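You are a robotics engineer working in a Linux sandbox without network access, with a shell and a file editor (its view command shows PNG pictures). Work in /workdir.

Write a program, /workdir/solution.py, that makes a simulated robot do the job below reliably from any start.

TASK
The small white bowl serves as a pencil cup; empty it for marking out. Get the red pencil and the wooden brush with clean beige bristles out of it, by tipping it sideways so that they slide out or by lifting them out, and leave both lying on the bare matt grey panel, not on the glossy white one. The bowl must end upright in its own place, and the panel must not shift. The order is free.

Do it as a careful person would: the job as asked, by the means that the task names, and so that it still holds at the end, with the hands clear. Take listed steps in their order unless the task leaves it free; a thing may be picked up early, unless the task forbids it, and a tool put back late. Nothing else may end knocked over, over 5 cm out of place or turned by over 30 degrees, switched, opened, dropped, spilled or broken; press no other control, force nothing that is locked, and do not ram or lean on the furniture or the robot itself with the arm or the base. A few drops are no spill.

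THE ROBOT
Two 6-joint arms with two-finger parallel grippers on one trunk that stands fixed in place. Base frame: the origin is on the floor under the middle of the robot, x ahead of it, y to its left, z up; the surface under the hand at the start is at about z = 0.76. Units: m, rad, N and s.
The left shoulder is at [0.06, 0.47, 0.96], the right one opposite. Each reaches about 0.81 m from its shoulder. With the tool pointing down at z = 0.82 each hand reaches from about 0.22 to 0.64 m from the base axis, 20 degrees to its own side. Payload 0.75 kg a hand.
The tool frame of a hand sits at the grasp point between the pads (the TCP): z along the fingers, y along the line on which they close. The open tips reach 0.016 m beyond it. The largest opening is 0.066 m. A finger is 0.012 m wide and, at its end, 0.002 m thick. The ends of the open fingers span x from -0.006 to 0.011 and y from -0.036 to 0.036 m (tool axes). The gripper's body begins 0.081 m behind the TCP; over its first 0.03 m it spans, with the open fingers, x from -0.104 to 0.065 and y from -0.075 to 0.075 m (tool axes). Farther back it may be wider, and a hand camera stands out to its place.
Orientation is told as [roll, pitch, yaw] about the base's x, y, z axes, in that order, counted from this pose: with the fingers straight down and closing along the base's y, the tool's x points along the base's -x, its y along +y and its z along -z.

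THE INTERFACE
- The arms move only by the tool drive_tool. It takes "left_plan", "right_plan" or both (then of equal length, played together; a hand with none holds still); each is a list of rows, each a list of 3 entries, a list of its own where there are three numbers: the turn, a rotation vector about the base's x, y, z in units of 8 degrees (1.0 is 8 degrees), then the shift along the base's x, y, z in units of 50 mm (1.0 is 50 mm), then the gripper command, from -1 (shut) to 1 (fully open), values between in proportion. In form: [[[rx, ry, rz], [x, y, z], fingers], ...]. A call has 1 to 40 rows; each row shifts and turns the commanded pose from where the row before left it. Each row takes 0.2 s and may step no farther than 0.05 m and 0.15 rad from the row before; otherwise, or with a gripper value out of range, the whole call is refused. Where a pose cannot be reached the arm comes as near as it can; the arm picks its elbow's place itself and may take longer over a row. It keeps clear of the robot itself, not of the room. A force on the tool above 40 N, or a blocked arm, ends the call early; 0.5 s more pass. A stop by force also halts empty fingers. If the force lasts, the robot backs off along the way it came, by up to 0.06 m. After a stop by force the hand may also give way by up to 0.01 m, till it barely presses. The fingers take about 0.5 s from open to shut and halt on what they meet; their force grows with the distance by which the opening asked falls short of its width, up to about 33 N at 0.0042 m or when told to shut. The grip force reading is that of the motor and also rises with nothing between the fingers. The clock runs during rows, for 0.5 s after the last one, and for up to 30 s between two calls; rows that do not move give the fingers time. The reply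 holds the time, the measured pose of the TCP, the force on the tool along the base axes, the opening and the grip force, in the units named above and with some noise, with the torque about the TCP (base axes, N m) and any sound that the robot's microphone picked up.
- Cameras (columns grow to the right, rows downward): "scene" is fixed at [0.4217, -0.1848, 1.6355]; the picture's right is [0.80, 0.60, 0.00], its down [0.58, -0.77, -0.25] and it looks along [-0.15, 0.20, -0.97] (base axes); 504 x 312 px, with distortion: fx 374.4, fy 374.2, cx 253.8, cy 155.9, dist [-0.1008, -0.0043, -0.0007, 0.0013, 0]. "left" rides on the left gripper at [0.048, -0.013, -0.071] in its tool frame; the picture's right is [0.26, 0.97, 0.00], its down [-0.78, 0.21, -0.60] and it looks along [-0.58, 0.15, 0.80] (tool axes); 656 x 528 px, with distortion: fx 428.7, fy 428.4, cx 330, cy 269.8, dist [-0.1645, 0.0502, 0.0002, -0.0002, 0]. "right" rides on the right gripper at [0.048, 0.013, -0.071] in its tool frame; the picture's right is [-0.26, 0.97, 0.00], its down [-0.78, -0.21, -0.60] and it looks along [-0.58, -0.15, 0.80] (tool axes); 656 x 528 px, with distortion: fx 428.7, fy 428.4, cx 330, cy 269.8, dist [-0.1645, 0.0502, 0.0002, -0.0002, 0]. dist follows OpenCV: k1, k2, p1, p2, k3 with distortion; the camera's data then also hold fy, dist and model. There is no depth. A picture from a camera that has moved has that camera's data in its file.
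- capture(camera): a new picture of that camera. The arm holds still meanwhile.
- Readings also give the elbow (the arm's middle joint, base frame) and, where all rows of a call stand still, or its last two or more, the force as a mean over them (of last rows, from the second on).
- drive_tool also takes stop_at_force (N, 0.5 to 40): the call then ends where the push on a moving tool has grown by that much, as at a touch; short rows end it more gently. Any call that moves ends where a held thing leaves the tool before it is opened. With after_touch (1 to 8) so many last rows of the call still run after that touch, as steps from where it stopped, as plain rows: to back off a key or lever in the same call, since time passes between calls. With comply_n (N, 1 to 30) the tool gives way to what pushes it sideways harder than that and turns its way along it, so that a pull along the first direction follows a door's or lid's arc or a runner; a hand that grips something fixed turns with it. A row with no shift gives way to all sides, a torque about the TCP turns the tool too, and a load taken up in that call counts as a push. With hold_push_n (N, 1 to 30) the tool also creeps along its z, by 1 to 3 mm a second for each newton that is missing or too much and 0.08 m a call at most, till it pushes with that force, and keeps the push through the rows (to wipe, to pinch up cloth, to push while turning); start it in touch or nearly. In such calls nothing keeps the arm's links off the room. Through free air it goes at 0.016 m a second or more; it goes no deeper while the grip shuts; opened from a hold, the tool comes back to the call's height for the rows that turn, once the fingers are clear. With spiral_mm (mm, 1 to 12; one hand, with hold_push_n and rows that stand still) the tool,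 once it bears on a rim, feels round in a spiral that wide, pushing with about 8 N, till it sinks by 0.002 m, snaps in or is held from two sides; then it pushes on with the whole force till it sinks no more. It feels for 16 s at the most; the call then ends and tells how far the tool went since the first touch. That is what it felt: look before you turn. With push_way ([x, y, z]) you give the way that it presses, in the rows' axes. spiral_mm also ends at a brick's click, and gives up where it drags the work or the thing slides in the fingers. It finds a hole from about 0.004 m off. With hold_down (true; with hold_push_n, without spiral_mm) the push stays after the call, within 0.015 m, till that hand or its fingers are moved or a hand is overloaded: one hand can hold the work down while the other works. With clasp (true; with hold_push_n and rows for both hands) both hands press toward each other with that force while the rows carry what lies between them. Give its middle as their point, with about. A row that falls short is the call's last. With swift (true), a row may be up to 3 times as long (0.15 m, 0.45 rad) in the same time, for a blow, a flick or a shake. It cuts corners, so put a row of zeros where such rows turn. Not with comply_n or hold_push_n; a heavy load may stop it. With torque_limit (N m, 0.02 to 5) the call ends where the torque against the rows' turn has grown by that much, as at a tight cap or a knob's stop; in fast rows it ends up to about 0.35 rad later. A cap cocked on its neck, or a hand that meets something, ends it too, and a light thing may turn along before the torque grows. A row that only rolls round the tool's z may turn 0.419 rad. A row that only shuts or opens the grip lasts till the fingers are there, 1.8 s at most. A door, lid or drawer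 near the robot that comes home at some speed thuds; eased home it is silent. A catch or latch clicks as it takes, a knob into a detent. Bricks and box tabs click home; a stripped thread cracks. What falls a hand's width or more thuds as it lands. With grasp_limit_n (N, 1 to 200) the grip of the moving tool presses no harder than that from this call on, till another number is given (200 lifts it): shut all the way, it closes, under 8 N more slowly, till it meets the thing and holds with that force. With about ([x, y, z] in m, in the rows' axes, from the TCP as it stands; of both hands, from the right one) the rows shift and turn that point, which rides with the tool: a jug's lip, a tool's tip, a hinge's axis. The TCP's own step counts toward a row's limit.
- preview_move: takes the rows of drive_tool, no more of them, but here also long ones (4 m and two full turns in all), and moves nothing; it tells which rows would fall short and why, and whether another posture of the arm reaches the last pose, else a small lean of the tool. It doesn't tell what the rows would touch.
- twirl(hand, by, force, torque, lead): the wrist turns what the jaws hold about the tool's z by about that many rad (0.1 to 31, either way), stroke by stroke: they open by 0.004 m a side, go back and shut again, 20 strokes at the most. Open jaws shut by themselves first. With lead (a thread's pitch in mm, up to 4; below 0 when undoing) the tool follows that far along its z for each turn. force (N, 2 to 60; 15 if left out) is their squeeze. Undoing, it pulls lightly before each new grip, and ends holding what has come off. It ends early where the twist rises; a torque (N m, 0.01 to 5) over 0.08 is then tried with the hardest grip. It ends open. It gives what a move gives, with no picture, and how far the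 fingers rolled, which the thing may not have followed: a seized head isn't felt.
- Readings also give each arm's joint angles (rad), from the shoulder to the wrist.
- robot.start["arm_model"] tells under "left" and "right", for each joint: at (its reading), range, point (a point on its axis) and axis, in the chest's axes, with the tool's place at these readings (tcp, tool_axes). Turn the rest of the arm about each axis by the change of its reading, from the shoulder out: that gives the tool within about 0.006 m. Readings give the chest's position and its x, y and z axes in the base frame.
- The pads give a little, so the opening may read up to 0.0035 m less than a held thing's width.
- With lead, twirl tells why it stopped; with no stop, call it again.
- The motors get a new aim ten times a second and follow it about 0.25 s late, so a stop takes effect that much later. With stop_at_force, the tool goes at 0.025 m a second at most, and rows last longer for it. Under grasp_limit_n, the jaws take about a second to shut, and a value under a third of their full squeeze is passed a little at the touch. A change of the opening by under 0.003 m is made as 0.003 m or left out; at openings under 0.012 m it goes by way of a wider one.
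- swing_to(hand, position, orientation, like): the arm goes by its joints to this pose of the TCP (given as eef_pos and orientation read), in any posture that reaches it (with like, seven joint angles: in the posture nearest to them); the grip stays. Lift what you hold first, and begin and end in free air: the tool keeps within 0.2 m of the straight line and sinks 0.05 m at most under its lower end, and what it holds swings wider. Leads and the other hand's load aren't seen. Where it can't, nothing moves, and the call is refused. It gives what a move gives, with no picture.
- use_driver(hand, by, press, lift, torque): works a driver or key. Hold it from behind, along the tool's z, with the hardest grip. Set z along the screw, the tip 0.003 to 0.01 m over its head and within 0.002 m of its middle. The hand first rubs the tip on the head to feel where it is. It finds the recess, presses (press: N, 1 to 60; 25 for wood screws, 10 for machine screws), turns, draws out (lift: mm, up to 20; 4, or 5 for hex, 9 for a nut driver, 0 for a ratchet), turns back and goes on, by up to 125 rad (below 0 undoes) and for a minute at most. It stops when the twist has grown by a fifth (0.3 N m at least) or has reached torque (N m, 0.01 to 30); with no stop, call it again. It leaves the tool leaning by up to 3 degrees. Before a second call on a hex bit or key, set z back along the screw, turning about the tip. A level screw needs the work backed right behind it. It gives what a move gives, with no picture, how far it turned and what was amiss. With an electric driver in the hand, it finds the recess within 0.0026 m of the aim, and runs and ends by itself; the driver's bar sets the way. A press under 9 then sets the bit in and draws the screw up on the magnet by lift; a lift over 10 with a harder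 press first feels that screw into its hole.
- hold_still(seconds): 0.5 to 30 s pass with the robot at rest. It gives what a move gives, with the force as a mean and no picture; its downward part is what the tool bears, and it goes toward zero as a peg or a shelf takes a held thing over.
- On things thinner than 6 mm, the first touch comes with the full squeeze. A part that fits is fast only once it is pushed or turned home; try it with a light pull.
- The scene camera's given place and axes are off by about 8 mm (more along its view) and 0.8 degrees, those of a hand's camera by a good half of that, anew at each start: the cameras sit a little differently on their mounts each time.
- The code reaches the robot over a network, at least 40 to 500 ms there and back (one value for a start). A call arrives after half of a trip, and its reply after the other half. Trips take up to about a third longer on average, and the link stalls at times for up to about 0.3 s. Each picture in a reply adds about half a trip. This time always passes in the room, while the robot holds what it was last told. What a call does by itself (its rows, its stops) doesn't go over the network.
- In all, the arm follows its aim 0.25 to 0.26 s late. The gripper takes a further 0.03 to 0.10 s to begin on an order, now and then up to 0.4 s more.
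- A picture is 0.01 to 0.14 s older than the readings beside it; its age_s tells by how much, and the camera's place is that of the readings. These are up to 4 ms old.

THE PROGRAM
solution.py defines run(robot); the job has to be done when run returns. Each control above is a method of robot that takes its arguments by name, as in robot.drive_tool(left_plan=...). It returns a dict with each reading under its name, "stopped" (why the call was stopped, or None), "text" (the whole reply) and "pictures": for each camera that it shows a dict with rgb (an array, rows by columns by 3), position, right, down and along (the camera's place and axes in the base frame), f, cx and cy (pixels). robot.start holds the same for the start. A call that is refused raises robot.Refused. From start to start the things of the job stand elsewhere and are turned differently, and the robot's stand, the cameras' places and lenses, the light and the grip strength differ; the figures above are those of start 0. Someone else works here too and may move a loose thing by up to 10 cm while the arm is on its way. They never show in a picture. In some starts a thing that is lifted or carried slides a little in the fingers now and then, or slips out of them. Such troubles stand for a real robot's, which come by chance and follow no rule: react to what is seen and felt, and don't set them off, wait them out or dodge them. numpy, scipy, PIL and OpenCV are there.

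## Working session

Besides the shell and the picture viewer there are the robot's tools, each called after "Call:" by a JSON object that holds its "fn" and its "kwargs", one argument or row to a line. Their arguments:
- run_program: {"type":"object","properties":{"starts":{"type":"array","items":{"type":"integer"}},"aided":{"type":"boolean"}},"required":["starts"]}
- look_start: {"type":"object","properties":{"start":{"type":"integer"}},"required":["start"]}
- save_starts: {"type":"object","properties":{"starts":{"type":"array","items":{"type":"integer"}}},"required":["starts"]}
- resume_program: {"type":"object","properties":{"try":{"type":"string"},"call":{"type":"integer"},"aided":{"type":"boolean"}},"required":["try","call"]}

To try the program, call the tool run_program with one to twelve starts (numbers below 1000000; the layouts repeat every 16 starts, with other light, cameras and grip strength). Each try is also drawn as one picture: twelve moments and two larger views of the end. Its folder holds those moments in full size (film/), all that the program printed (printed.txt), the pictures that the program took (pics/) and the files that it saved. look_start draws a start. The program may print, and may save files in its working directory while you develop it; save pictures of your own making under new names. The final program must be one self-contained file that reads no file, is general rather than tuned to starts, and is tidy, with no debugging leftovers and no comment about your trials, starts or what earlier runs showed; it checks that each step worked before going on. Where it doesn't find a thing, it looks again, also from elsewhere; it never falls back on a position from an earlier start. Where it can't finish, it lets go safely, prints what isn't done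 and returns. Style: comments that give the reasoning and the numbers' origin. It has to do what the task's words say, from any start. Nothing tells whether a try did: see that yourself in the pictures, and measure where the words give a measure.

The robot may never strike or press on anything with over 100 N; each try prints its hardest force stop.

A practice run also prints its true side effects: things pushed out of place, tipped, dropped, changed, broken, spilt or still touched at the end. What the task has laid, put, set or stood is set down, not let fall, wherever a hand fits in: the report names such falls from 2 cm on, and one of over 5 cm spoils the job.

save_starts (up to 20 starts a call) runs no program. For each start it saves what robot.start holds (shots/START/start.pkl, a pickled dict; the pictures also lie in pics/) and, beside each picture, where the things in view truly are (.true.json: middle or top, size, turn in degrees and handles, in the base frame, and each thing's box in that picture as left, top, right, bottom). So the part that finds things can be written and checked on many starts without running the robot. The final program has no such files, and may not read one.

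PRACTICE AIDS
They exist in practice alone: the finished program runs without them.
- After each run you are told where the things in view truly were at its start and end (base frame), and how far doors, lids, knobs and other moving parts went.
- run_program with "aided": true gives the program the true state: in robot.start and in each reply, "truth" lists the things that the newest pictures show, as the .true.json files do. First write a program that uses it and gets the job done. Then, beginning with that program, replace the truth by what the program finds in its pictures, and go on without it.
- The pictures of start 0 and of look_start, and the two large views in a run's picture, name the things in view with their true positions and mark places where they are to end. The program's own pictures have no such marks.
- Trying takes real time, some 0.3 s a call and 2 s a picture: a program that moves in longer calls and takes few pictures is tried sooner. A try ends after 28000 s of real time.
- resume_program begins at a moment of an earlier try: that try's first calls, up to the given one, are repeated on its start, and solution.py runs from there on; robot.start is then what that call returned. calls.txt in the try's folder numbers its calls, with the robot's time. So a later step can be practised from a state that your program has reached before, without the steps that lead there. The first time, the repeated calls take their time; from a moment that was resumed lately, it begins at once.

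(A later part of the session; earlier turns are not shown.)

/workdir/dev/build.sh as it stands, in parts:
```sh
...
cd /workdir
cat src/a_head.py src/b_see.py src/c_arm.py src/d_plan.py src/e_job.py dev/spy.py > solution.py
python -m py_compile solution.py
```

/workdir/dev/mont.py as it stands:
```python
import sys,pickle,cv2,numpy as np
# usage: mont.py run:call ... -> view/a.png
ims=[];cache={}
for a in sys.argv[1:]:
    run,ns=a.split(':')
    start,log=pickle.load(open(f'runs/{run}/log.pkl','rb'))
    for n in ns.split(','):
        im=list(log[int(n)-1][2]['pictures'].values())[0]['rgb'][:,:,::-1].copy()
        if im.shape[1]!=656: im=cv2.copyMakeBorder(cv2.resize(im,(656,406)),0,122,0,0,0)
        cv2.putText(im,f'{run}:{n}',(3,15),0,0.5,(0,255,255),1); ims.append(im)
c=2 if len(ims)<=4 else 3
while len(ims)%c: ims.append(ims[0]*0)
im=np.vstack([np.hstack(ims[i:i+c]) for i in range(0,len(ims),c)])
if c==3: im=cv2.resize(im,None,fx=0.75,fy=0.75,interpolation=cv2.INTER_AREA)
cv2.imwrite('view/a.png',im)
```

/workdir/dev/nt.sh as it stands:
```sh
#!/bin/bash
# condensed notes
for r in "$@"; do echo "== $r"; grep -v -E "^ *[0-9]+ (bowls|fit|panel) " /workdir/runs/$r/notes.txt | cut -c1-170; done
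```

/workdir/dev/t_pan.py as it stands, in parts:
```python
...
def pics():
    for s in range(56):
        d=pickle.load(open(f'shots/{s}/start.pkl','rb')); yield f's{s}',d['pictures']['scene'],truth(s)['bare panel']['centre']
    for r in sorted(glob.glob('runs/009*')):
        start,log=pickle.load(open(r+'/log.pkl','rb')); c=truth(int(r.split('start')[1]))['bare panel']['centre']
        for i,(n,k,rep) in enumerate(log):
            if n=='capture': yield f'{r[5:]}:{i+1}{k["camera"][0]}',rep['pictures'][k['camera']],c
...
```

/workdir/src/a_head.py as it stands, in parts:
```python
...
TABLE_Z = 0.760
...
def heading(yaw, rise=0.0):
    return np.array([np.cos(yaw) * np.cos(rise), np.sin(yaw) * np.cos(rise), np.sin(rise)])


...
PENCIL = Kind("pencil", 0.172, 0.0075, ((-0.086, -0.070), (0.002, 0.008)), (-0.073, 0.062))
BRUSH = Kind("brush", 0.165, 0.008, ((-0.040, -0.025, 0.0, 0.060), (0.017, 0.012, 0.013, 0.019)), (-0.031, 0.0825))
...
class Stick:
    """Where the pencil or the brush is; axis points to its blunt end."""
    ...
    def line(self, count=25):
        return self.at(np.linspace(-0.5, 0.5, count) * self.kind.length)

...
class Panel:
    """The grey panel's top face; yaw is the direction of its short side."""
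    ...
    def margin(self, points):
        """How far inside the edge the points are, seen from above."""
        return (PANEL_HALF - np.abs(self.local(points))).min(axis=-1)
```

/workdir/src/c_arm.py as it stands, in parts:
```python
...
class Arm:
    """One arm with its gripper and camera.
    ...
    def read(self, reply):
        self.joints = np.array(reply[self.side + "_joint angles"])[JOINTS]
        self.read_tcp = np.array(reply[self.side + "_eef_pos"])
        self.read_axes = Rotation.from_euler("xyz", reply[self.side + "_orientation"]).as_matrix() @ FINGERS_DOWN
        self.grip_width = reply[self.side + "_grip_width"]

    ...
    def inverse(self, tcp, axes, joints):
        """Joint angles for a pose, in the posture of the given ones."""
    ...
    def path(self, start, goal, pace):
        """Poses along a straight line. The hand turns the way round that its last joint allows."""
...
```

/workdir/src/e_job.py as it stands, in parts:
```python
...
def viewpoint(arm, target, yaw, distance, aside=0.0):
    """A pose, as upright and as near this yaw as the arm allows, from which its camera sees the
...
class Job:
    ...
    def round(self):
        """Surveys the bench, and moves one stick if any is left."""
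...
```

```bash
cd /workdir && cat > dev/t_view.py <<'E'
import sys,pickle
exec(''.join(open(f'src/{n}.py').read() for n in ('a_head','b_see','c_arm','d_plan','e_job')))
class Fake: pass
for n in (0,7):
  rob=Fake(); rob.start=pickle.load(open(f'shots/{n}/start.pkl','rb'))
  for side in ('left','right'):
    arm=Arm(rob,side); j=arm.joints
    for x, y in ((0.30, 0.25), (0.50, 0.20), (0.45, 0.0), (0.32, -0.05)):
        t,a=viewpoint(arm, np.array([x, y * np.sign(arm.shoulder[1]), TABLE_Z]), 0.0, 0.36); j=arm.inverse(t,a,j)
        print(side,np.round(t,2),np.round(a[:,2],2),np.round(j,2))
E
python dev/t_view.py
```

```text
left [0.17 0.22 1.  ] [ 0.  0. -1.] [ 1.15 -0.25  2.03  0.    1.36  1.15]
left [0.37 0.17 1.  ] [ 0.  0. -1.] [0.77 0.27 1.4  0.   1.47 0.77]
left [ 0.31 -0.02  1.  ] [ 0.06 -0.07 -1.  ] [ 1.1   0.67  0.78 -0.02  1.61  1.1 ]
left [ 0.18 -0.06  1.  ] [ 0.04 -0.08 -1.  ] [ 1.35  0.68  0.76 -0.02  1.62  1.35]
right [ 0.18 -0.22  1.  ] [ 0.  0. -1.] [ 1.13 -0.25  2.03  0.    1.36  1.13]
right [ 0.38 -0.17  1.  ] [ 0.  0. -1.] [0.76 0.28 1.39 0.   1.47 0.76]
right [0.31 0.01 1.  ] [ 0.06  0.07 -1.  ] [ 1.1   0.67  0.77 -0.02  1.62  1.09]
right [0.19 0.06 1.  ] [ 0.04  0.08 -1.  ] [ 1.34  0.67  0.76 -0.02  1.63  1.34]
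left [0.17 0.22 1.  ] [ 0.  0. -1.] [ 1.15 -0.25  2.03  0.    1.35  1.15]
left [0.37 0.17 1.  ] [ 0.  0. -1.] [0.77 0.27 1.4  0.   1.46 0.77]
left [ 0.31 -0.02  1.  ] [ 0.06 -0.07 -1.  ] [ 1.1   0.67  0.78 -0.02  1.61  1.1 ]
left [ 0.18 -0.06  1.  ] [ 0.04 -0.08 -1.  ] [ 1.35  0.68  0.75 -0.02  1.62  1.35]
right [ 0.18 -0.22  1.  ] [ 0.  0. -1.] [ 1.14 -0.24  2.02  0.    1.36  1.14]
right [ 0.38 -0.17  1.  ] [ 0.  0. -1.] [0.76 0.28 1.38 0.   1.48 0.76]
right [0.31 0.02 1.  ] [ 0.06  0.07 -1.  ] [ 1.1   0.69  0.74 -0.02  1.63  1.09]
right [0.19 0.07 1.  ] [ 0.04  0.08 -1.  ] [ 1.34  0.69  0.72 -0.02  1.64  1.34]
```

Call:
{"fn": "run_program", "kwargs": {
  "starts": [4,5,6,7,8,9,10,11],
  "aided": true
}}

```text
start 4: the program ran to its end; ended at 128 s after 65 calls; force stops 0; side effects: none; picture: runs/010_start4/film.png
truly, at the start (base frame, m): pencil middle [0.485, 0.199, 0.81], turned -90.0 degrees; bare panel top [0.437, -0.152, 0.768], turned -147.0 degrees; paint brush middle [0.51, 0.199, 0.809], turned -93.0 degrees; bare panel middle [0.437, -0.152, 0.764], turned -145.0 degrees; small bowl middle [0.5, 0.16, 0.786], turned -90.0 degrees; unpainted slat middle [0.63, 0.4, 0.764], turned -89.0 degrees; painted board middle [0.705, -0.014, 0.764], turned -91.0 degrees; red-tipped slat middle [0.727, -0.082, 0.772], turned -92.0 degrees; paper sheet middle [0.7, -0.2, 0.76], its own corners [[0.551, -0.095, 0.76], [0.551, -0.305, 0.761], [0.848, -0.305, 0.761], [0.848, -0.095, 0.76]], 100% lying open; unpainted slat middle [0.636, 0.448, 0.764], turned -90.0 degrees; glued panel middle [0.707, -0.193, 0.764], turned -88.0 degrees; blue-dabbed slat middle [0.731, -0.055, 0.772], turned -91.0 degrees; red-streaked slat middle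 [0.732, -0.022, 0.772], turned -92.0 degrees; glue brush middle [0.59, -0.363, 0.764], turned 38.0 degrees; pink-and-green slat middle [0.732, 0.011, 0.772], turned -90.0 degrees; red-blotched slat middle [0.733, 0.041, 0.772], turned -88.0 degrees
truly, at the end (base frame, m): pencil middle [0.45, -0.141, 0.772], turned -77.0 degrees; bare panel top [0.437, -0.152, 0.768], turned -147.0 degrees; paint brush middle [0.414, -0.17, 0.772], turned -71.0 degrees; round pebble middle [0.55, -0.506, 0.769], turned -29.0 degrees; small long pebble middle [0.55, -0.478, 0.766], turned -166.0 degrees; speckled round pebble middle [0.549, -0.523, 0.767], turned -142.0 degrees; chipped pebble middle [0.556, -0.49, 0.768], turned 111.0 degrees; small veined round pebble middle [0.549, -0.537, 0.767], turned -80.0 degrees; speckled round pebble middle [0.55, -0.555, 0.767], turned 147.0 degrees; round pebble middle [0.545, -0.574, 0.77], turned 125.0 degrees; small veined angular pebble middle [0.565, -0.48, 0.767], turned 22.0 degrees; speckled long pebble middle [0.562, -0.53, 0.766], turned 34.0 degrees; veined angular pebble middle [0.568, -0.514, 0.767], turned 40.0 degrees; speckled round pebble middle [0.565, -0.544, 0.77], turned -163.0 degrees; speckled round pebble middle [0.547, -0.596, 0.768], turned -159.0 degrees; large angular pebble middle [0.579, -0.491, 0.771], turned -136.0 degrees
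The pencil and the brush lie on the grey panel.

start 5: the program ran to its end; ended at 113 s after 65 calls; force stops 0; side effects: none; picture: runs/010_start5/film.png
truly, at the start (base frame, m): pencil middle [0.485, 0.199, 0.81], turned -90.0 degrees; bare panel top [0.419, -0.128, 0.768], turned -111.0 degrees; paint brush middle [0.51, 0.199, 0.809], turned -93.0 degrees; bare panel middle [0.419, -0.128, 0.764], turned -109.0 degrees; small bowl middle [0.5, 0.16, 0.786], turned -90.0 degrees; glue brush middle [0.59, -0.363, 0.764], turned 38.0 degrees; paper sheet middle [0.7, -0.2, 0.76], its own corners [[0.552, -0.095, 0.76], [0.552, -0.305, 0.761], [0.848, -0.305, 0.761], [0.849, -0.095, 0.76]], 100% lying open; glued panel middle [0.707, -0.193, 0.764], turned -88.0 degrees; red-tipped slat middle [0.727, -0.082, 0.772], turned -92.0 degrees; painted board middle [0.705, -0.014, 0.764], turned -91.0 degrees; unpainted slat middle [0.63, 0.4, 0.764], turned -89.0 degrees; blue-dabbed slat middle [0.731, -0.055, 0.772], turned -91.0 degrees; red-streaked slat middle [0.732, -0.022, 0.772], turned -92.0 degrees; pink-and-green slat middle [0.732, 0.012, 0.772], turned -90.0 degrees; unpainted slat middle [0.636, 0.448, 0.764], turned -90.0 degrees; red-blotched slat middle [0.732, 0.041, 0.772], turned -88.0 degrees
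truly, at the end (base frame, m): pencil middle [0.419, -0.143, 0.772], turned -39.0 degrees; bare panel top [0.419, -0.128, 0.768], turned -111.0 degrees; paint brush middle [0.434, -0.102, 0.772], turned -37.0 degrees; veined round pebble middle [0.541, -0.49, 0.767], turned 66.0 degrees; small long pebble middle [0.55, -0.478, 0.766], turned -166.0 degrees; round pebble middle [0.55, -0.506, 0.769], turned -29.0 degrees; speckled round pebble middle [0.55, -0.523, 0.767], turned -142.0 degrees; chipped pebble middle [0.556, -0.49, 0.768], turned 111.0 degrees; small veined round pebble middle [0.549, -0.537, 0.767], turned -80.0 degrees; speckled round pebble middle [0.55, -0.555, 0.767], turned 147.0 degrees; small veined angular pebble middle [0.565, -0.48, 0.767], turned 22.0 degrees; round pebble middle [0.545, -0.574, 0.77], turned 125.0 degrees; speckled long pebble middle [0.562, -0.529, 0.766], turned 34.0 degrees; veined angular pebble middle [0.569, -0.514, 0.767], turned 40.0 degrees; speckled round pebble middle [0.565, -0.544, 0.77], turned -163.0 degrees; large angular pebble middle [0.579, -0.491, 0.771], turned -136.0 degrees
The pencil and the brush lie on the grey panel.

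start 6: the program ran to its end; ended at 132 s after 67 calls; force stops 0; side effects: none; picture: runs/010_start6/film.png
truly, at the start (base frame, m): pencil middle [0.435, 0.099, 0.81], turned -90.0 degrees; bare panel top [0.362, -0.15, 0.768], turned -98.0 degrees; paint brush middle [0.46, 0.099, 0.809], turned -93.0 degrees; bare panel middle [0.362, -0.15, 0.764], turned -96.0 degrees; small bowl middle [0.45, 0.06, 0.786], turned -90.0 degrees; painted board middle [0.655, -0.114, 0.764], turned -91.0 degrees; red-tipped slat middle [0.677, -0.182, 0.772], turned -92.0 degrees; blue-dabbed slat middle [0.681, -0.155, 0.772], turned -91.0 degrees; paper sheet middle [0.65, -0.3, 0.76], its own corners [[0.501, -0.195, 0.76], [0.501, -0.405, 0.761], [0.798, -0.405, 0.761], [0.798, -0.195, 0.76]], 100% lying open; glued panel middle [0.657, -0.293, 0.764], turned -88.0 degrees; red-streaked slat middle [0.682, -0.122, 0.772], turned -92.0 degrees; pink-and-green slat middle [0.682, -0.089, 0.772], turned -90.0 degrees; red-blotched slat middle [0.682, -0.059, 0.772], turned -88.0 degrees; glue brush middle [0.54, -0.463, 0.764], turned 38.0 degrees; unpainted slat middle [0.58, 0.3, 0.764], turned -89.0 degrees; unpainted slat middle [0.586, 0.348, 0.764], turned -90.0 degrees
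truly, at the end (base frame, m): pencil middle [0.356, -0.17, 0.772], turned 157.0 degrees; bare panel top [0.362, -0.15, 0.768], turned -98.0 degrees; paint brush middle [0.361, -0.122, 0.772], turned -27.0 degrees; veined round pebble middle [0.491, -0.59, 0.767], turned 66.0 degrees; chipped pebble middle [0.506, -0.59, 0.768], turned 111.0 degrees; round pebble middle [0.5, -0.606, 0.769], turned -29.0 degrees; small veined angular pebble middle [0.515, -0.58, 0.767], turned 22.0 degrees; speckled round pebble middle [0.499, -0.623, 0.767], turned -142.0 degrees; glue brush middle [0.54, -0.463, 0.764], turned 38.0 degrees; large angular pebble middle [0.529, -0.591, 0.771], turned -136.0 degrees; small veined round pebble middle [0.499, -0.637, 0.767], turned -80.0 degrees; veined angular pebble middle [0.518, -0.614, 0.767], turned 40.0 degrees; speckled long pebble middle [0.512, -0.629, 0.766], turned 34.0 degrees; speckled round pebble middle [0.5, -0.655, 0.767], turned 147.0 degrees; speckled round pebble middle [0.515, -0.644, 0.77], turned -163.0 degrees; long pebble middle [0.552, -0.58, 0.767], turned 14.0 degrees
The pencil and the brush lie on the grey panel.

start 7: the program ran to its end; ended at 205 s after 107 calls; force stops 0; side effects: none; picture: runs/010_start7/film.png
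truly, at the start (base frame, m): pencil middle [0.435, 0.099, 0.81], turned -90.0 degrees; bare panel top [0.321, -0.14, 0.768], turned 166.0 degrees; paint brush middle [0.46, 0.099, 0.809], turned -93.0 degrees; small bowl middle [0.45, 0.06, 0.786], turned -90.0 degrees; bare panel middle [0.321, -0.14, 0.764], turned 168.0 degrees; unpainted slat middle [0.58, 0.3, 0.764], turned -89.0 degrees; unpainted slat middle [0.586, 0.348, 0.764], turned -90.0 degrees; unpainted slat middle [0.58, 0.396, 0.764], turned -87.0 degrees; painted board middle [0.655, -0.114, 0.764], turned -91.0 degrees; red-tipped slat middle [0.677, -0.182, 0.772], turned -92.0 degrees; blue-dabbed slat middle [0.681, -0.155, 0.772], turned -91.0 degrees; paper sheet middle [0.65, -0.3, 0.76], its own corners [[0.501, -0.195, 0.76], [0.501, -0.405, 0.761], [0.798, -0.405, 0.761], [0.798, -0.195, 0.76]], 100% lying open; glued panel middle [0.657, -0.293, 0.764], turned -88.0 degrees; red-streaked slat middle [0.682, -0.122, 0.772], turned -92.0 degrees; unpainted slat middle [0.586, 0.444, 0.764], turned -90.0 degrees; red-blotched slat middle [0.682, -0.059, 0.772], turned -88.0 degrees
truly, at the end (base frame, m): pencil middle [0.344, -0.145, 0.772], turned -122.0 degrees; bare panel top [0.321, -0.14, 0.768], turned 166.0 degrees; paint brush middle [0.273, -0.126, 0.772], turned -97.0 degrees; veined round pebble middle [0.491, -0.59, 0.767], turned 66.0 degrees; chipped pebble middle [0.506, -0.59, 0.768], turned 111.0 degrees; round pebble middle [0.5, -0.606, 0.769], turned -29.0 degrees; small veined angular pebble middle [0.515, -0.58, 0.767], turned 22.0 degrees; speckled round pebble middle [0.499, -0.623, 0.767], turned -142.0 degrees; glue brush middle [0.54, -0.463, 0.764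], turned 38.0 degrees; large angular pebble middle [0.529, -0.591, 0.771], turned -136.0 degrees; small veined round pebble middle [0.499, -0.637, 0.767], turned -80.0 degrees; veined angular pebble middle [0.518, -0.614, 0.767], turned 40.0 degrees; speckled long pebble middle [0.512, -0.629, 0.766], turned 34.0 degrees; speckled round pebble middle [0.515, -0.644, 0.77], turned -163.0 degrees; long pebble middle [0.552, -0.58, 0.767], turned 14.0 degrees; angular pebble middle [0.537, -0.615, 0.769], turned -60.0 degrees
Setback: the left arm stopped: stopped in row 6 (left hand): the held thing left the tool; the commanded pose is now the measured one
The pencil and the brush lie on the grey panel.

start 8: the program ran to its end; ended at 119 s after 65 calls; force stops 0; side effects: none; picture: runs/010_start8/film.png
truly, at the start (base frame, m): pencil middle [0.435, 0.149, 0.81], turned -90.0 degrees; bare panel top [0.352, -0.099, 0.768], turned 150.0 degrees; paint brush middle [0.46, 0.149, 0.809], turned -93.0 degrees; bare panel middle [0.352, -0.099, 0.764], turned 152.0 degrees; unpainted slat middle [0.58, 0.35, 0.764], turned -89.0 degrees; small bowl middle [0.45, 0.11, 0.786], turned -90.0 degrees; unpainted slat middle [0.586, 0.398, 0.764], turned -90.0 degrees; unpainted slat middle [0.58, 0.446, 0.764], turned -87.0 degrees; unpainted slat middle [0.586, 0.494, 0.764], turned -90.0 degrees; unpainted slat middle [0.58, 0.542, 0.764], turned -91.0 degrees; painted board middle [0.655, -0.064, 0.764], turned -91.0 degrees; red-streaked slat middle [0.682, -0.072, 0.772], turned -92.0 degrees; pink-and-green slat middle [0.682, -0.039, 0.772], turned -90.0 degrees; blue-dabbed slat middle [0.681, -0.105, 0.772], turned -91.0 degrees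; red-tipped slat middle [0.677, -0.132, 0.772], turned -92.0 degrees; lid middle [0.78, 0.25, 0.806], turned -90.0 degrees
truly, at the end (base frame, m): pencil middle [0.333, -0.087, 0.772], turned -98.0 degrees; bare panel top [0.352, -0.099, 0.768], turned 150.0 degrees; paint brush middle [0.377, -0.111, 0.772], turned -95.0 degrees; veined round pebble middle [0.491, -0.54, 0.767], turned 66.0 degrees; small long pebble middle [0.5, -0.528, 0.766], turned -166.0 degrees; round pebble middle [0.5, -0.556, 0.769], turned -29.0 degrees; chipped pebble middle [0.506, -0.54, 0.768], turned 111.0 degrees; small veined angular pebble middle [0.515, -0.53, 0.767], turned 22.0 degrees; speckled round pebble middle [0.499, -0.573, 0.767], turned -142.0 degrees; small veined round pebble middle [0.499, -0.587, 0.767], turned -80.0 degrees; large angular pebble middle [0.529, -0.541, 0.771], turned -136.0 degrees; veined angular pebble middle [0.518, -0.564, 0.767], turned 40.0 degrees; speckled long pebble middle [0.512, -0.579, 0.766], turned 34.0 degrees; speckled round pebble middle [0.5, -0.605, 0.767], turned 147.0 degrees; speckled round pebble middle [0.515, -0.594, 0.77], turned -163.0 degrees; round pebble middle [0.495, -0.624, 0.77], turned 125.0 degrees
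The pencil and the brush lie on the grey panel.

start 9: the program ran to its end; ended at 100 s after 65 calls; force stops 0; side effects: none; picture: runs/010_start9/film.png
truly, at the start (base frame, m): pencil middle [0.435, 0.149, 0.81], turned -90.0 degrees; bare panel top [0.353, -0.082, 0.768], turned -1.0 degrees; paint brush middle [0.46, 0.149, 0.809], turned -93.0 degrees; bare panel middle [0.353, -0.082, 0.764], turned 1.0 degrees; small bowl middle [0.45, 0.11, 0.786], turned -90.0 degrees; unpainted slat middle [0.58, 0.35, 0.764], turned -89.0 degrees; unpainted slat middle [0.586, 0.398, 0.764], turned -90.0 degrees; unpainted slat middle [0.58, 0.446, 0.764], turned -87.0 degrees; unpainted slat middle [0.586, 0.494, 0.764], turned -90.0 degrees; unpainted slat middle [0.58, 0.542, 0.764], turned -91.0 degrees; lid middle [0.78, 0.25, 0.806], turned -90.0 degrees
truly, at the end (base frame, m): pencil middle [0.32, -0.085, 0.772], turned -68.0 degrees; bare panel top [0.353, -0.082, 0.768], turned -1.0 degrees; paint brush middle [0.38, -0.083, 0.772], turned -67.0 degrees; veined round pebble middle [0.491, -0.54, 0.767], turned 66.0 degrees; small long pebble middle [0.5, -0.528, 0.766], turned -166.0 degrees; round pebble middle [0.5, -0.556, 0.769], turned -29.0 degrees; chipped pebble middle [0.506, -0.54, 0.768], turned 111.0 degrees; small veined angular pebble middle [0.515, -0.53, 0.767], turned 22.0 degrees; speckled round pebble middle [0.499, -0.573, 0.767], turned -142.0 degrees; small veined round pebble middle [0.499, -0.587, 0.767], turned -80.0 degrees; large angular pebble middle [0.529, -0.541, 0.771], turned -136.0 degrees; veined angular pebble middle [0.518, -0.564, 0.767], turned 40.0 degrees; speckled long pebble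 middle [0.512, -0.579, 0.766], turned 34.0 degrees; speckled round pebble middle [0.5, -0.605, 0.767], turned 147.0 degrees; speckled round pebble middle [0.515, -0.594, 0.77], turned -163.0 degrees; round pebble middle [0.495, -0.624, 0.77], turned 125.0 degrees
The pencil and the brush lie on the grey panel.

start 10: the program ran to its end; ended at 184 s after 118 calls; force stops 0; side effects: none; picture: runs/010_start10/film.png
truly, at the start (base frame, m): pencil middle [0.435, 0.099, 0.81], turned -90.0 degrees; bare panel top [0.429, -0.172, 0.768], turned -158.0 degrees; paint brush middle [0.46, 0.099, 0.809], turned -93.0 degrees; small bowl middle [0.45, 0.06, 0.786], turned -90.0 degrees; bare panel middle [0.429, -0.172, 0.764], turned -156.0 degrees; unpainted slat middle [0.58, 0.3, 0.764], turned -89.0 degrees; unpainted slat middle [0.586, 0.348, 0.764], turned -90.0 degrees; unpainted slat middle [0.58, 0.396, 0.764], turned -87.0 degrees; unpainted slat middle [0.586, 0.444, 0.764], turned -90.0 degrees; painted board middle [0.655, -0.114, 0.764], turned -91.0 degrees; red-tipped slat middle [0.677, -0.182, 0.772], turned -92.0 degrees; red-streaked slat middle [0.682, -0.122, 0.772], turned -92.0 degrees; blue-dabbed slat middle [0.681, -0.155, 0.772], turned -91.0 degrees; pink-and-green slat middle [0.682, -0.089, 0.772], turned -90.0 degrees; unpainted slat middle [0.58, 0.492, 0.764], turned -91.0 degrees; red-blotched slat middle [0.682, -0.059, 0.772], turned -88.0 degrees
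truly, at the end (base frame, m): pencil middle [0.452, -0.169, 0.772], turned -86.0 degrees; bare panel top [0.429, -0.172, 0.768], turned -158.0 degrees; paint brush middle [0.403, -0.187, 0.772], turned -86.0 degrees; veined round pebble middle [0.491, -0.59, 0.767], turned 66.0 degrees; chipped pebble middle [0.506, -0.59, 0.768], turned 111.0 degrees; round pebble middle [0.5, -0.606, 0.769], turned -29.0 degrees; small veined angular pebble middle [0.515, -0.58, 0.767], turned 22.0 degrees; glue brush middle [0.54, -0.463, 0.764], turned 38.0 degrees; speckled round pebble middle [0.499, -0.623, 0.767], turned -142.0 degrees; large angular pebble middle [0.529, -0.591, 0.771], turned -136.0 degrees; veined angular pebble middle [0.518, -0.614, 0.767], turned 40.0 degrees; speckled long pebble middle [0.512, -0.629, 0.766], turned 34.0 degrees; long pebble middle [0.552, -0.58, 0.767], turned 14.0 degrees; speckled round pebble middle [0.515, -0.644, 0.77], turned -163.0 degrees; angular pebble middle [0.537, -0.615, 0.769], turned -60.0 degrees; angular pebble middle [0.546, -0.6, 0.768], turned 112.0 degrees
Setback: the right hand has no room at the brush
Setback: the right hand has no room at the brush
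The pencil and the brush lie on the grey panel.

start 11: the program ran to its end; ended at 93 s after 65 calls; force stops 0; side effects: none; picture: runs/010_start11/film.png
truly, at the start (base frame, m): pencil middle [0.435, 0.049, 0.81], turned -90.0 degrees; bare panel top [0.418, -0.232, 0.768], turned -72.0 degrees; paint brush middle [0.46, 0.049, 0.809], turned -93.0 degrees; small bowl middle [0.45, 0.01, 0.786], turned -90.0 degrees; unpainted slat middle [0.58, 0.25, 0.764], turned -89.0 degrees; bare panel middle [0.418, -0.232, 0.764], turned -70.0 degrees; unpainted slat middle [0.58, 0.346, 0.764], turned -87.0 degrees; unpainted slat middle [0.586, 0.394, 0.764], turned -90.0 degrees; red-blotched slat middle [0.682, -0.109, 0.772], turned -88.0 degrees; lid middle [0.78, 0.06, 0.806], turned -90.0 degrees; lid middle [0.78, 0.15, 0.806], turned -90.0 degrees; pink-and-green slat middle [0.682, -0.138, 0.772], turned -90.0 degrees; painted board middle [0.655, -0.164, 0.764], turned -91.0 degrees; red paint pot middle [0.78, 0.06, 0.784], turned -90.0 degrees; black paint pot middle [0.78, 0.15, 0.784], turned -90.0 degrees; unpainted slat middle [0.58, 0.442, 0.764], turned -91.0 degrees
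truly, at the end (base frame, m): pencil middle [0.424, -0.249, 0.772], turned -141.0 degrees; bare panel top [0.418, -0.232, 0.768], turned -72.0 degrees; paint brush middle [0.406, -0.2, 0.772], turned -142.0 degrees; glue brush middle [0.54, -0.513, 0.764], turned 38.0 degrees; veined round pebble middle [0.491, -0.64, 0.767], turned 66.0 degrees; chipped pebble middle [0.506, -0.64, 0.768], turned 111.0 degrees; small veined angular pebble middle [0.515, -0.63, 0.767], turned 22.0 degrees; round pebble middle [0.5, -0.656, 0.769], turned -29.0 degrees; bare panel middle [0.418, -0.232, 0.764], turned -70.0 degrees; unpainted slat middle [0.58, 0.442, 0.764], turned -91.0 degrees; large angular pebble middle [0.529, -0.641, 0.771], turned -136.0 degrees; speckled round pebble middle [0.5, -0.673, 0.767], turned -142.0 degrees; unpainted slat middle [0.586, 0.394, 0.764], turned -90.0 degrees; veined angular pebble middle [0.519, -0.664, 0.767], turned 40.0 degrees; long pebble middle [0.552, -0.63, 0.767], turned 14.0 degrees; unpainted slat middle [0.58, 0.346, 0.764], turned -87.0 degrees
The pencil and the brush lie on the grey panel.
```

```bash
cd /workdir && cat > dev/ev.py <<'E'
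import sys,pickle,glob,re; sys.path.insert(0,'dev')
exec(open('src/a_head.py').read())
np.set_printoptions(precision=0,suppress=True,linewidth=200)
for pat in sys.argv[1:]:
  for r in sorted(glob.glob(f'runs/{pat}*'),key=lambda r:int(r.split('start')[1])):
    start,log=pickle.load(open(r+'/log.pkl','rb')); first={}; last={}
    for rep in [start]+[l[2] for l in log if isinstance(l[2],dict)]:
        for t in rep.get('truth',[]):
            n=t['name']
            if n in('pencil','paint brush','small bowl','top'): first.setdefault(n,t); last[n]=t
    N=open(r+'/notes.txt').read()
    o=f'{r[5:]} n={len(log)}'
    if 'top' in last:
        P=Panel(np.array(last['top']['top']),np.radians(last['top']['yaw'])); S={}
        for k,n in((PENCIL,'pencil'),(BRUSH,'paint brush')):
            t=last[n]; S[k]=Stick(k,np.array(t['centre']),heading(np.radians(t['yaw']))); o+=f" {k.name[:3]} m{P.margin(S[k].line()).min()*1e3:.0f} z{t['centre'][2]*1e3:.0f}"
        gap=np.linalg.norm(S[PENCIL].line(60)[:,None]-S[BRUSH].line(60),axis=-1).min()
        o+=f" gap{gap*1e3:.0f} dpanel {np.linalg.norm(np.subtract(last['top']['top'],first['top']['top']))*1e3:.0f}/{last['top']['yaw']-first['top']['yaw']:.0f} dbowl {np.linalg.norm(np.subtract(last['small bowl']['centre'],first['small bowl']['centre']))*1e3:.0f}"
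    f=lambda s:'/'.join(f'{float(v):.0f}' for v in s.split())
    o+=' | grasp '+' '.join(f(m) for m in re.findall(r'at grasp \[([^\]]*)\]',N))+' | w '+' '.join(f'{float(m)*1e3:.1f}' for m in re.findall(r'grip ([-\d.]+)',N))
    o+=' | rel '+' '.join(f(m) for m in re.findall(r'at release \[([^\]]*)\]',N))
    o+=' | misfit '+str(max([float(m) for m in re.findall(r'close fit \[.*?rise [-\d.]+\] ([\d.]+)',N)]+[0]))
    print(o)
    for m in re.findall(r'(\d+ SETBACK.*|.*SOUND.*|.*Error.*)',N): print('      ',m[:140])
E
python dev/ev.py 010; dev/nt.sh 010_start7 010_start10 | grep -v "close fit"
```

```text
010_start4 n=65 | grasp 0/-0/0 -1/0/0 | w 14.5 6.2 | rel 0/-2/2 -1/-2/1 | misfit 3.3
010_start5 n=65 | grasp 1/-1/2 -0/1/-1 | w 14.7 6.3 | rel 1/-1/-1 1/-1/2 | misfit 2.6
010_start6 n=67 | grasp 1/-1/1 0/-1/-0 | w 14.4 5.4 | rel -0/0/2 3/0/1 | misfit 5.1
010_start7 n=107 | grasp 1/-1/2 -3/-2/-4 0/-1/3 | w 14.6 6.2 14.6 | rel -0/-1/-1 1/-0/1 | misfit 1.6
       25 SETBACK Setback('the left arm stopped: stopped in row 6 (left hand): the held thing left the tool; the commanded pose is now the measured
010_start8 n=65 | grasp -0/0/-0 0/-0/1 | w 14.7 4.4 | rel 1/1/-0 2/-1/-1 | misfit 2.0
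010_start9 n=65 | grasp -0/-0/-0 -0/0/-0 | w 14.7 6.3 | rel 0/1/-2 -2/-1/-1 | misfit 3.1
010_start10 n=118 | grasp -2/-0/-1 -0/1/-1 -2/0/-2 | w 6.1 13.3 13.0 | rel -0/0/-0 0/0/0 0/1/-0 | misfit 3.2
       15 SETBACK Setback('the right hand has no room at the brush')
       55 SETBACK Setback('the right hand has no room at the brush')
010_start11 n=65 | grasp -3/-0/-1 -2/0/-0 | w 14.0 6.1 | rel -0/1/0 1/-1/-1 | misfit 2.6
== 010_start7
  5    TRUE pencil [435.  99. 810.] -90.0 23 [0.778, 0.842]
  5    TRUE paint brush [460.  99. 809.] -93.0 20 [0.776, 0.842]
  5 survey [panel [ 326. -146.] yaw -12.0] [452.  54. 811.] [pen [439.2  96.3 811. ] yaw 81.1 rise 20.3] [bru [463.3  95.3 811. ] yaw 76.1 rise 20.3]
  5 plan [left c=1.4 final=True s=48 way=1 lean=-20 -> [bru [ 349.5 -151.   772. ] yaw 98.0 rise 0.0]]
  7    TRUE bare panel [ 321. -140.  764.] 168.0 0 [0.76, 0.768]
  7    TRUE small bowl [450.  60. 786.] -90.0 0 [0.76, 0.811]
 15 plan [left c=1.3 final=True s=43 way=1 lean=-20 -> [bru [ 342.1 -147.5  772. ] yaw 95.9 rise 0.0]]
 23 at grasp [ 1.4 -0.8  2.2] [ 0.4   0.28 -0.48]
 24 grip 0.0146
 25 STOPPED stopped in row 6 (left hand): the held thing left the tool; the commanded pose is now the measured one time: 43.7 | left_eef_pos: [0.4614, 0.1407, 0.8762] | l
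 25 SETBACK Setback('the left arm stopped: stopped in row 6 (left hand): the held thing left the tool; the commanded pose is now the measured one')
 29    TRUE paint brush [455. 103. 810.] -97.0 26 [0.769, 0.85]
 47 survey [panel [ 326. -146.] yaw -12.0] [452.  54. 811.] [pen [438.4  96.5 811. ] yaw 80.2 rise 20.3]
 47 plan [right c=1.3 final=True s=-26 way=-1 lean=5 -> [pen [ 349.5 -151.   771.8] yaw 58.0 rise 0.0]]
 57 plan [right c=1.6 final=True s=-31 way=-1 lean=10 -> [pen [ 345.9 -148.6  771.8] yaw 56.6 rise 0.0]]
 65 at grasp [-3.  -2.  -3.6] [ 0.21 -0.68  0.31]
 66 grip 0.0062
 69    TRUE pencil [ 346. -144.  870.] -122.0 14 [0.863, 0.877]
 69    TRUE paint brush [456. 108. 809.] -98.0 28 [0.767, 0.852]
 69    TRUE small bowl [450.  64. 786.] -91.0 0 [0.76, 0.811]
 69 hover [pen [ 347.  -149.2  869.8] yaw 56.9 rise 0.9]
 73 at release [-0.4 -0.9 -0.9] [pen [ 345.6 -149.5  776.9] yaw 56.3 rise -0.1]
 78    TRUE pencil [ 344. -145.  772.] -122.0 18 [0.767, 0.777]
 78 survey [panel [ 326. -146.] yaw -12.0] [454.  60. 811.] [pen [ 351.2 -149.2  768. ] yaw 58.5 rise 0.0] [bru [459.8 106.6 811. ] yaw 68.1 rise 20.3]
 78 plan [left c=1.4 final=True s=37 way=1 lean=-15 -> [bru [ 279. -136.  772.] yaw 78.0 rise 0.0]]
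 86 plan [left c=1.3 final=True s=37 way=1 lean=-15 -> [bru [ 271.8 -129.5  772. ] yaw 80.9 rise 0.0]]
 94 at grasp [ 0.3 -0.9  2.9] [ 0.47  0.22 -0.23]
 95 grip 0.0146
 98    TRUE paint brush [ 271. -126.  858.] -97.0 7 [0.844, 0.873]
 98    TRUE small bowl [450.  64. 786.] -90.0 0 [0.76, 0.811]
 98 hover [bru [ 271.1 -128.1  862.7] yaw 81.2 rise 0.5]
102 at release [ 0.9 -0.   0.9] [bru [ 272.9 -129.6  785.9] yaw 81.1 rise -0.1]
107    TRUE paint brush [ 273. -126.  772.] -97.0 0 [0.767, 0.777]
107 survey [panel [ 326. -146.] yaw -12.0] [454.  60. 811.] [pen [ 351.6 -148.5  768. ] yaw 58.3 rise 0.0] [bru [ 278.7 -133.2  768. ] yaw 83.0 rise -0.0]
107 cpu 18.9
== 010_start10
  5    TRUE pencil [435.  99. 810.] -90.0 23 [0.778, 0.842]
  5    TRUE paint brush [460.  99. 809.] -93.0 20 [0.776, 0.842]
  5 survey [panel [ 410. -190.] yaw 24.0] [430.  42. 811.] [pen [415.6  80.1 811. ] yaw 92.0 rise 20.3] [bru [440.4  77.1 811. ] yaw 88.6 rise 20.3]
  5 plan [right c=1.1 final=True s=-16 way=-1 lean=5 -> [bru [ 431.9 -180.2  772. ] yaw 94.0 rise 0.0]]
  7    TRUE bare panel [ 429. -172.  764.] -156.0 0 [0.76, 0.768]
  9    TRUE small bowl [450.  60. 786.] -90.0 0 [0.76, 0.811]
 15 SETBACK Setback('the right hand has no room at the brush')
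 18 survey [panel [ 410. -190.] yaw 24.0] [430.  42. 811.] [pen [415.5  80.6 811. ] yaw 91.9 rise 20.3] [bru [440.7  78.2 811. ] yaw 88.9 rise 20.3]
 18 plan [right c=1.5 final=True s=-16 way=-1 lean=5 -> [pen [ 431.9 -180.2  771.8] yaw 94.0 rise 0.0]]
 26 plan [right c=2.1 final=True s=-17 way=-1 lean=15 -> [pen [ 449.1 -158.9  771.8] yaw 94.8 rise 0.0]]
 34 at grasp [-1.5 -0.  -0.8] [-0.05 -0.23 -0.03]
 35 grip 0.0061
 38    TRUE pencil [ 452. -168.  871.] -85.0 14 [0.866, 0.876]
 38 hover [pen [ 448.8 -160.7  867.1] yaw 94.9 rise -0.1]
 42 at release [-0.5  0.2 -0.5] [pen [ 448.5 -158.7  780.3] yaw 95.0 rise 0.1]
 47    TRUE pencil [ 452. -169.  772.] -86.0 18 [0.767, 0.777]
 47 survey [panel [ 410. -190.] yaw 24.0] [430.  42. 811.] [pen [ 432.4 -186.9  768. ] yaw 94.3 rise 0.0] [bru [440.8  78.2 811. ] yaw 88.8 rise 20.3]
 47 plan [right c=1.2 final=True s=-16 way=-1 lean=10 -> [bru [ 384.4 -201.4  772. ] yaw 94.0 rise 0.0]]
 55 SETBACK Setback('the right hand has no room at the brush')
 58 survey [panel [ 410. -190.] yaw 24.0] [430.  42. 811.] [pen [ 432.4 -186.9  768. ] yaw 94.2 rise 0.0] [bru [440.5  77.1 811. ] yaw 89.0 rise 20.3]
 58 plan [left c=2.9 final=True s=54 way=1 lean=-35 -> [bru [ 377.1 -204.6  772. ] yaw 99.0 rise 0.0]]
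 68 plan [left c=2.9 final=False s=-3 way=1 lean=-15 -> [bru [270.   0. 764.] yaw 90.0 rise 0.0]]
 76 at grasp [-0.3  0.7 -1.1] [-0.   -0.15 -0.1 ]
 77 grip 0.0133
 80    TRUE paint brush [270.   6. 865.] -86.0 1 [0.86, 0.871]
 80 hover [bru [269.5   1.4 865.5] yaw 89.8 rise -0.0]
 84 at release [0.4 0.5 0.2] [bru [2.704e+02 5.000e-01 7.748e+02] yaw 90.1 rise 0.2]
 89    TRUE paint brush [273.   3. 764.] -83.0 0 [0.759, 0.769]
 89 survey [panel [ 410. -190.] yaw 24.0] [430.  42. 811.] [pen [ 432.4 -186.9  768. ] yaw 94.3 rise 0.0] [bru [255.  -19.2 768. ] yaw 96.9 rise -0.0]
 89 plan [right c=0.1 final=True s=0 way=-1 lean=0 -> [bru [ 384.4 -201.4  772. ] yaw 94.0 rise 0.0]]
 97 plan [right c=0.1 final=True s=0 way=-1 lean=0 -> [bru [ 401.5 -180.1  772. ] yaw 94.8 rise 0.0]]
105 at grasp [-1.6  0.2 -2.5] [ 0.31 -0.33 -0.82]
106 grip 0.0130
109    TRUE paint brush [ 400. -184.  864.] -85.0 1 [0.858, 0.869]
109 hover [bru [ 400.2 -179.7  866.8] yaw 95.2 rise 0.1]
113 at release [ 0.   1.  -0.4] [bru [ 401.6 -179.1  775.2] yaw 94.9 rise 0.0]
118    TRUE paint brush [ 403. -187.  772.] -86.0 0 [0.767, 0.777]
118 survey [panel [ 410. -190.] yaw 24.0] [430.  42. 811.] [pen [ 432.4 -186.9  768. ] yaw 94.4 rise 0.0] [bru [ 382.9 -207.6  768. ] yaw 94.2 rise -0.0]
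118 cpu 17.3
```

```bash
cd /workdir && python - <<'E'
s=open('dev/ev.py').read()
s=s.replace("n=t['name']\n","n='top' if t['name']=='bare panel' and 'top' in t else t['name']\n            if n!='top' and 'centre' not in t: continue\n")
open('dev/ev.py','w').write(s)
E
python dev/ev.py 010 | cut -d'|' -f1 | grep -v SETB; grep -n "" runs/010_start7/calls.txt | sed -n 26,48p | cut -c1-60 | grep capture; python dev/mont.py 010_start7:29,31,33,35,40,42
```

```text
010_start4 n=65 pen m13 z772 bru m13 z772 gap35 dpanel 0/0 dbowl 0 
010_start5 n=65 pen m8 z772 bru m12 z772 gap39 dpanel 0/0 dbowl 0 
010_start6 n=67 pen m9 z772 bru m13 z772 gap40 dpanel 0/0 dbowl 0 
010_start7 n=107 pen m13 z772 bru m12 z772 gap37 dpanel 0/0 dbowl 4 
010_start8 n=65 pen m15 z772 bru m12 z772 gap43 dpanel 0/0 dbowl 0 
010_start9 n=65 pen m8 z772 bru m14 z772 gap55 dpanel 0/0 dbowl 0 
010_start10 n=118 pen m8 z772 bru m13 z772 gap50 dpanel 0/0 dbowl 0 
010_start11 n=65 pen m15 z772 bru m12 z772 gap48 dpanel 0/0 dbowl 0 
29:29 50.1 s capture
31:31 55.5 s capture
33:33 60.0 s capture
35:35 64.1 s capture
37:37 68.3 s capture
40:40 78.7 s capture
42:42 83.3 s capture
44:44 87.6 s capture
46:46 91.9 s capture
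```

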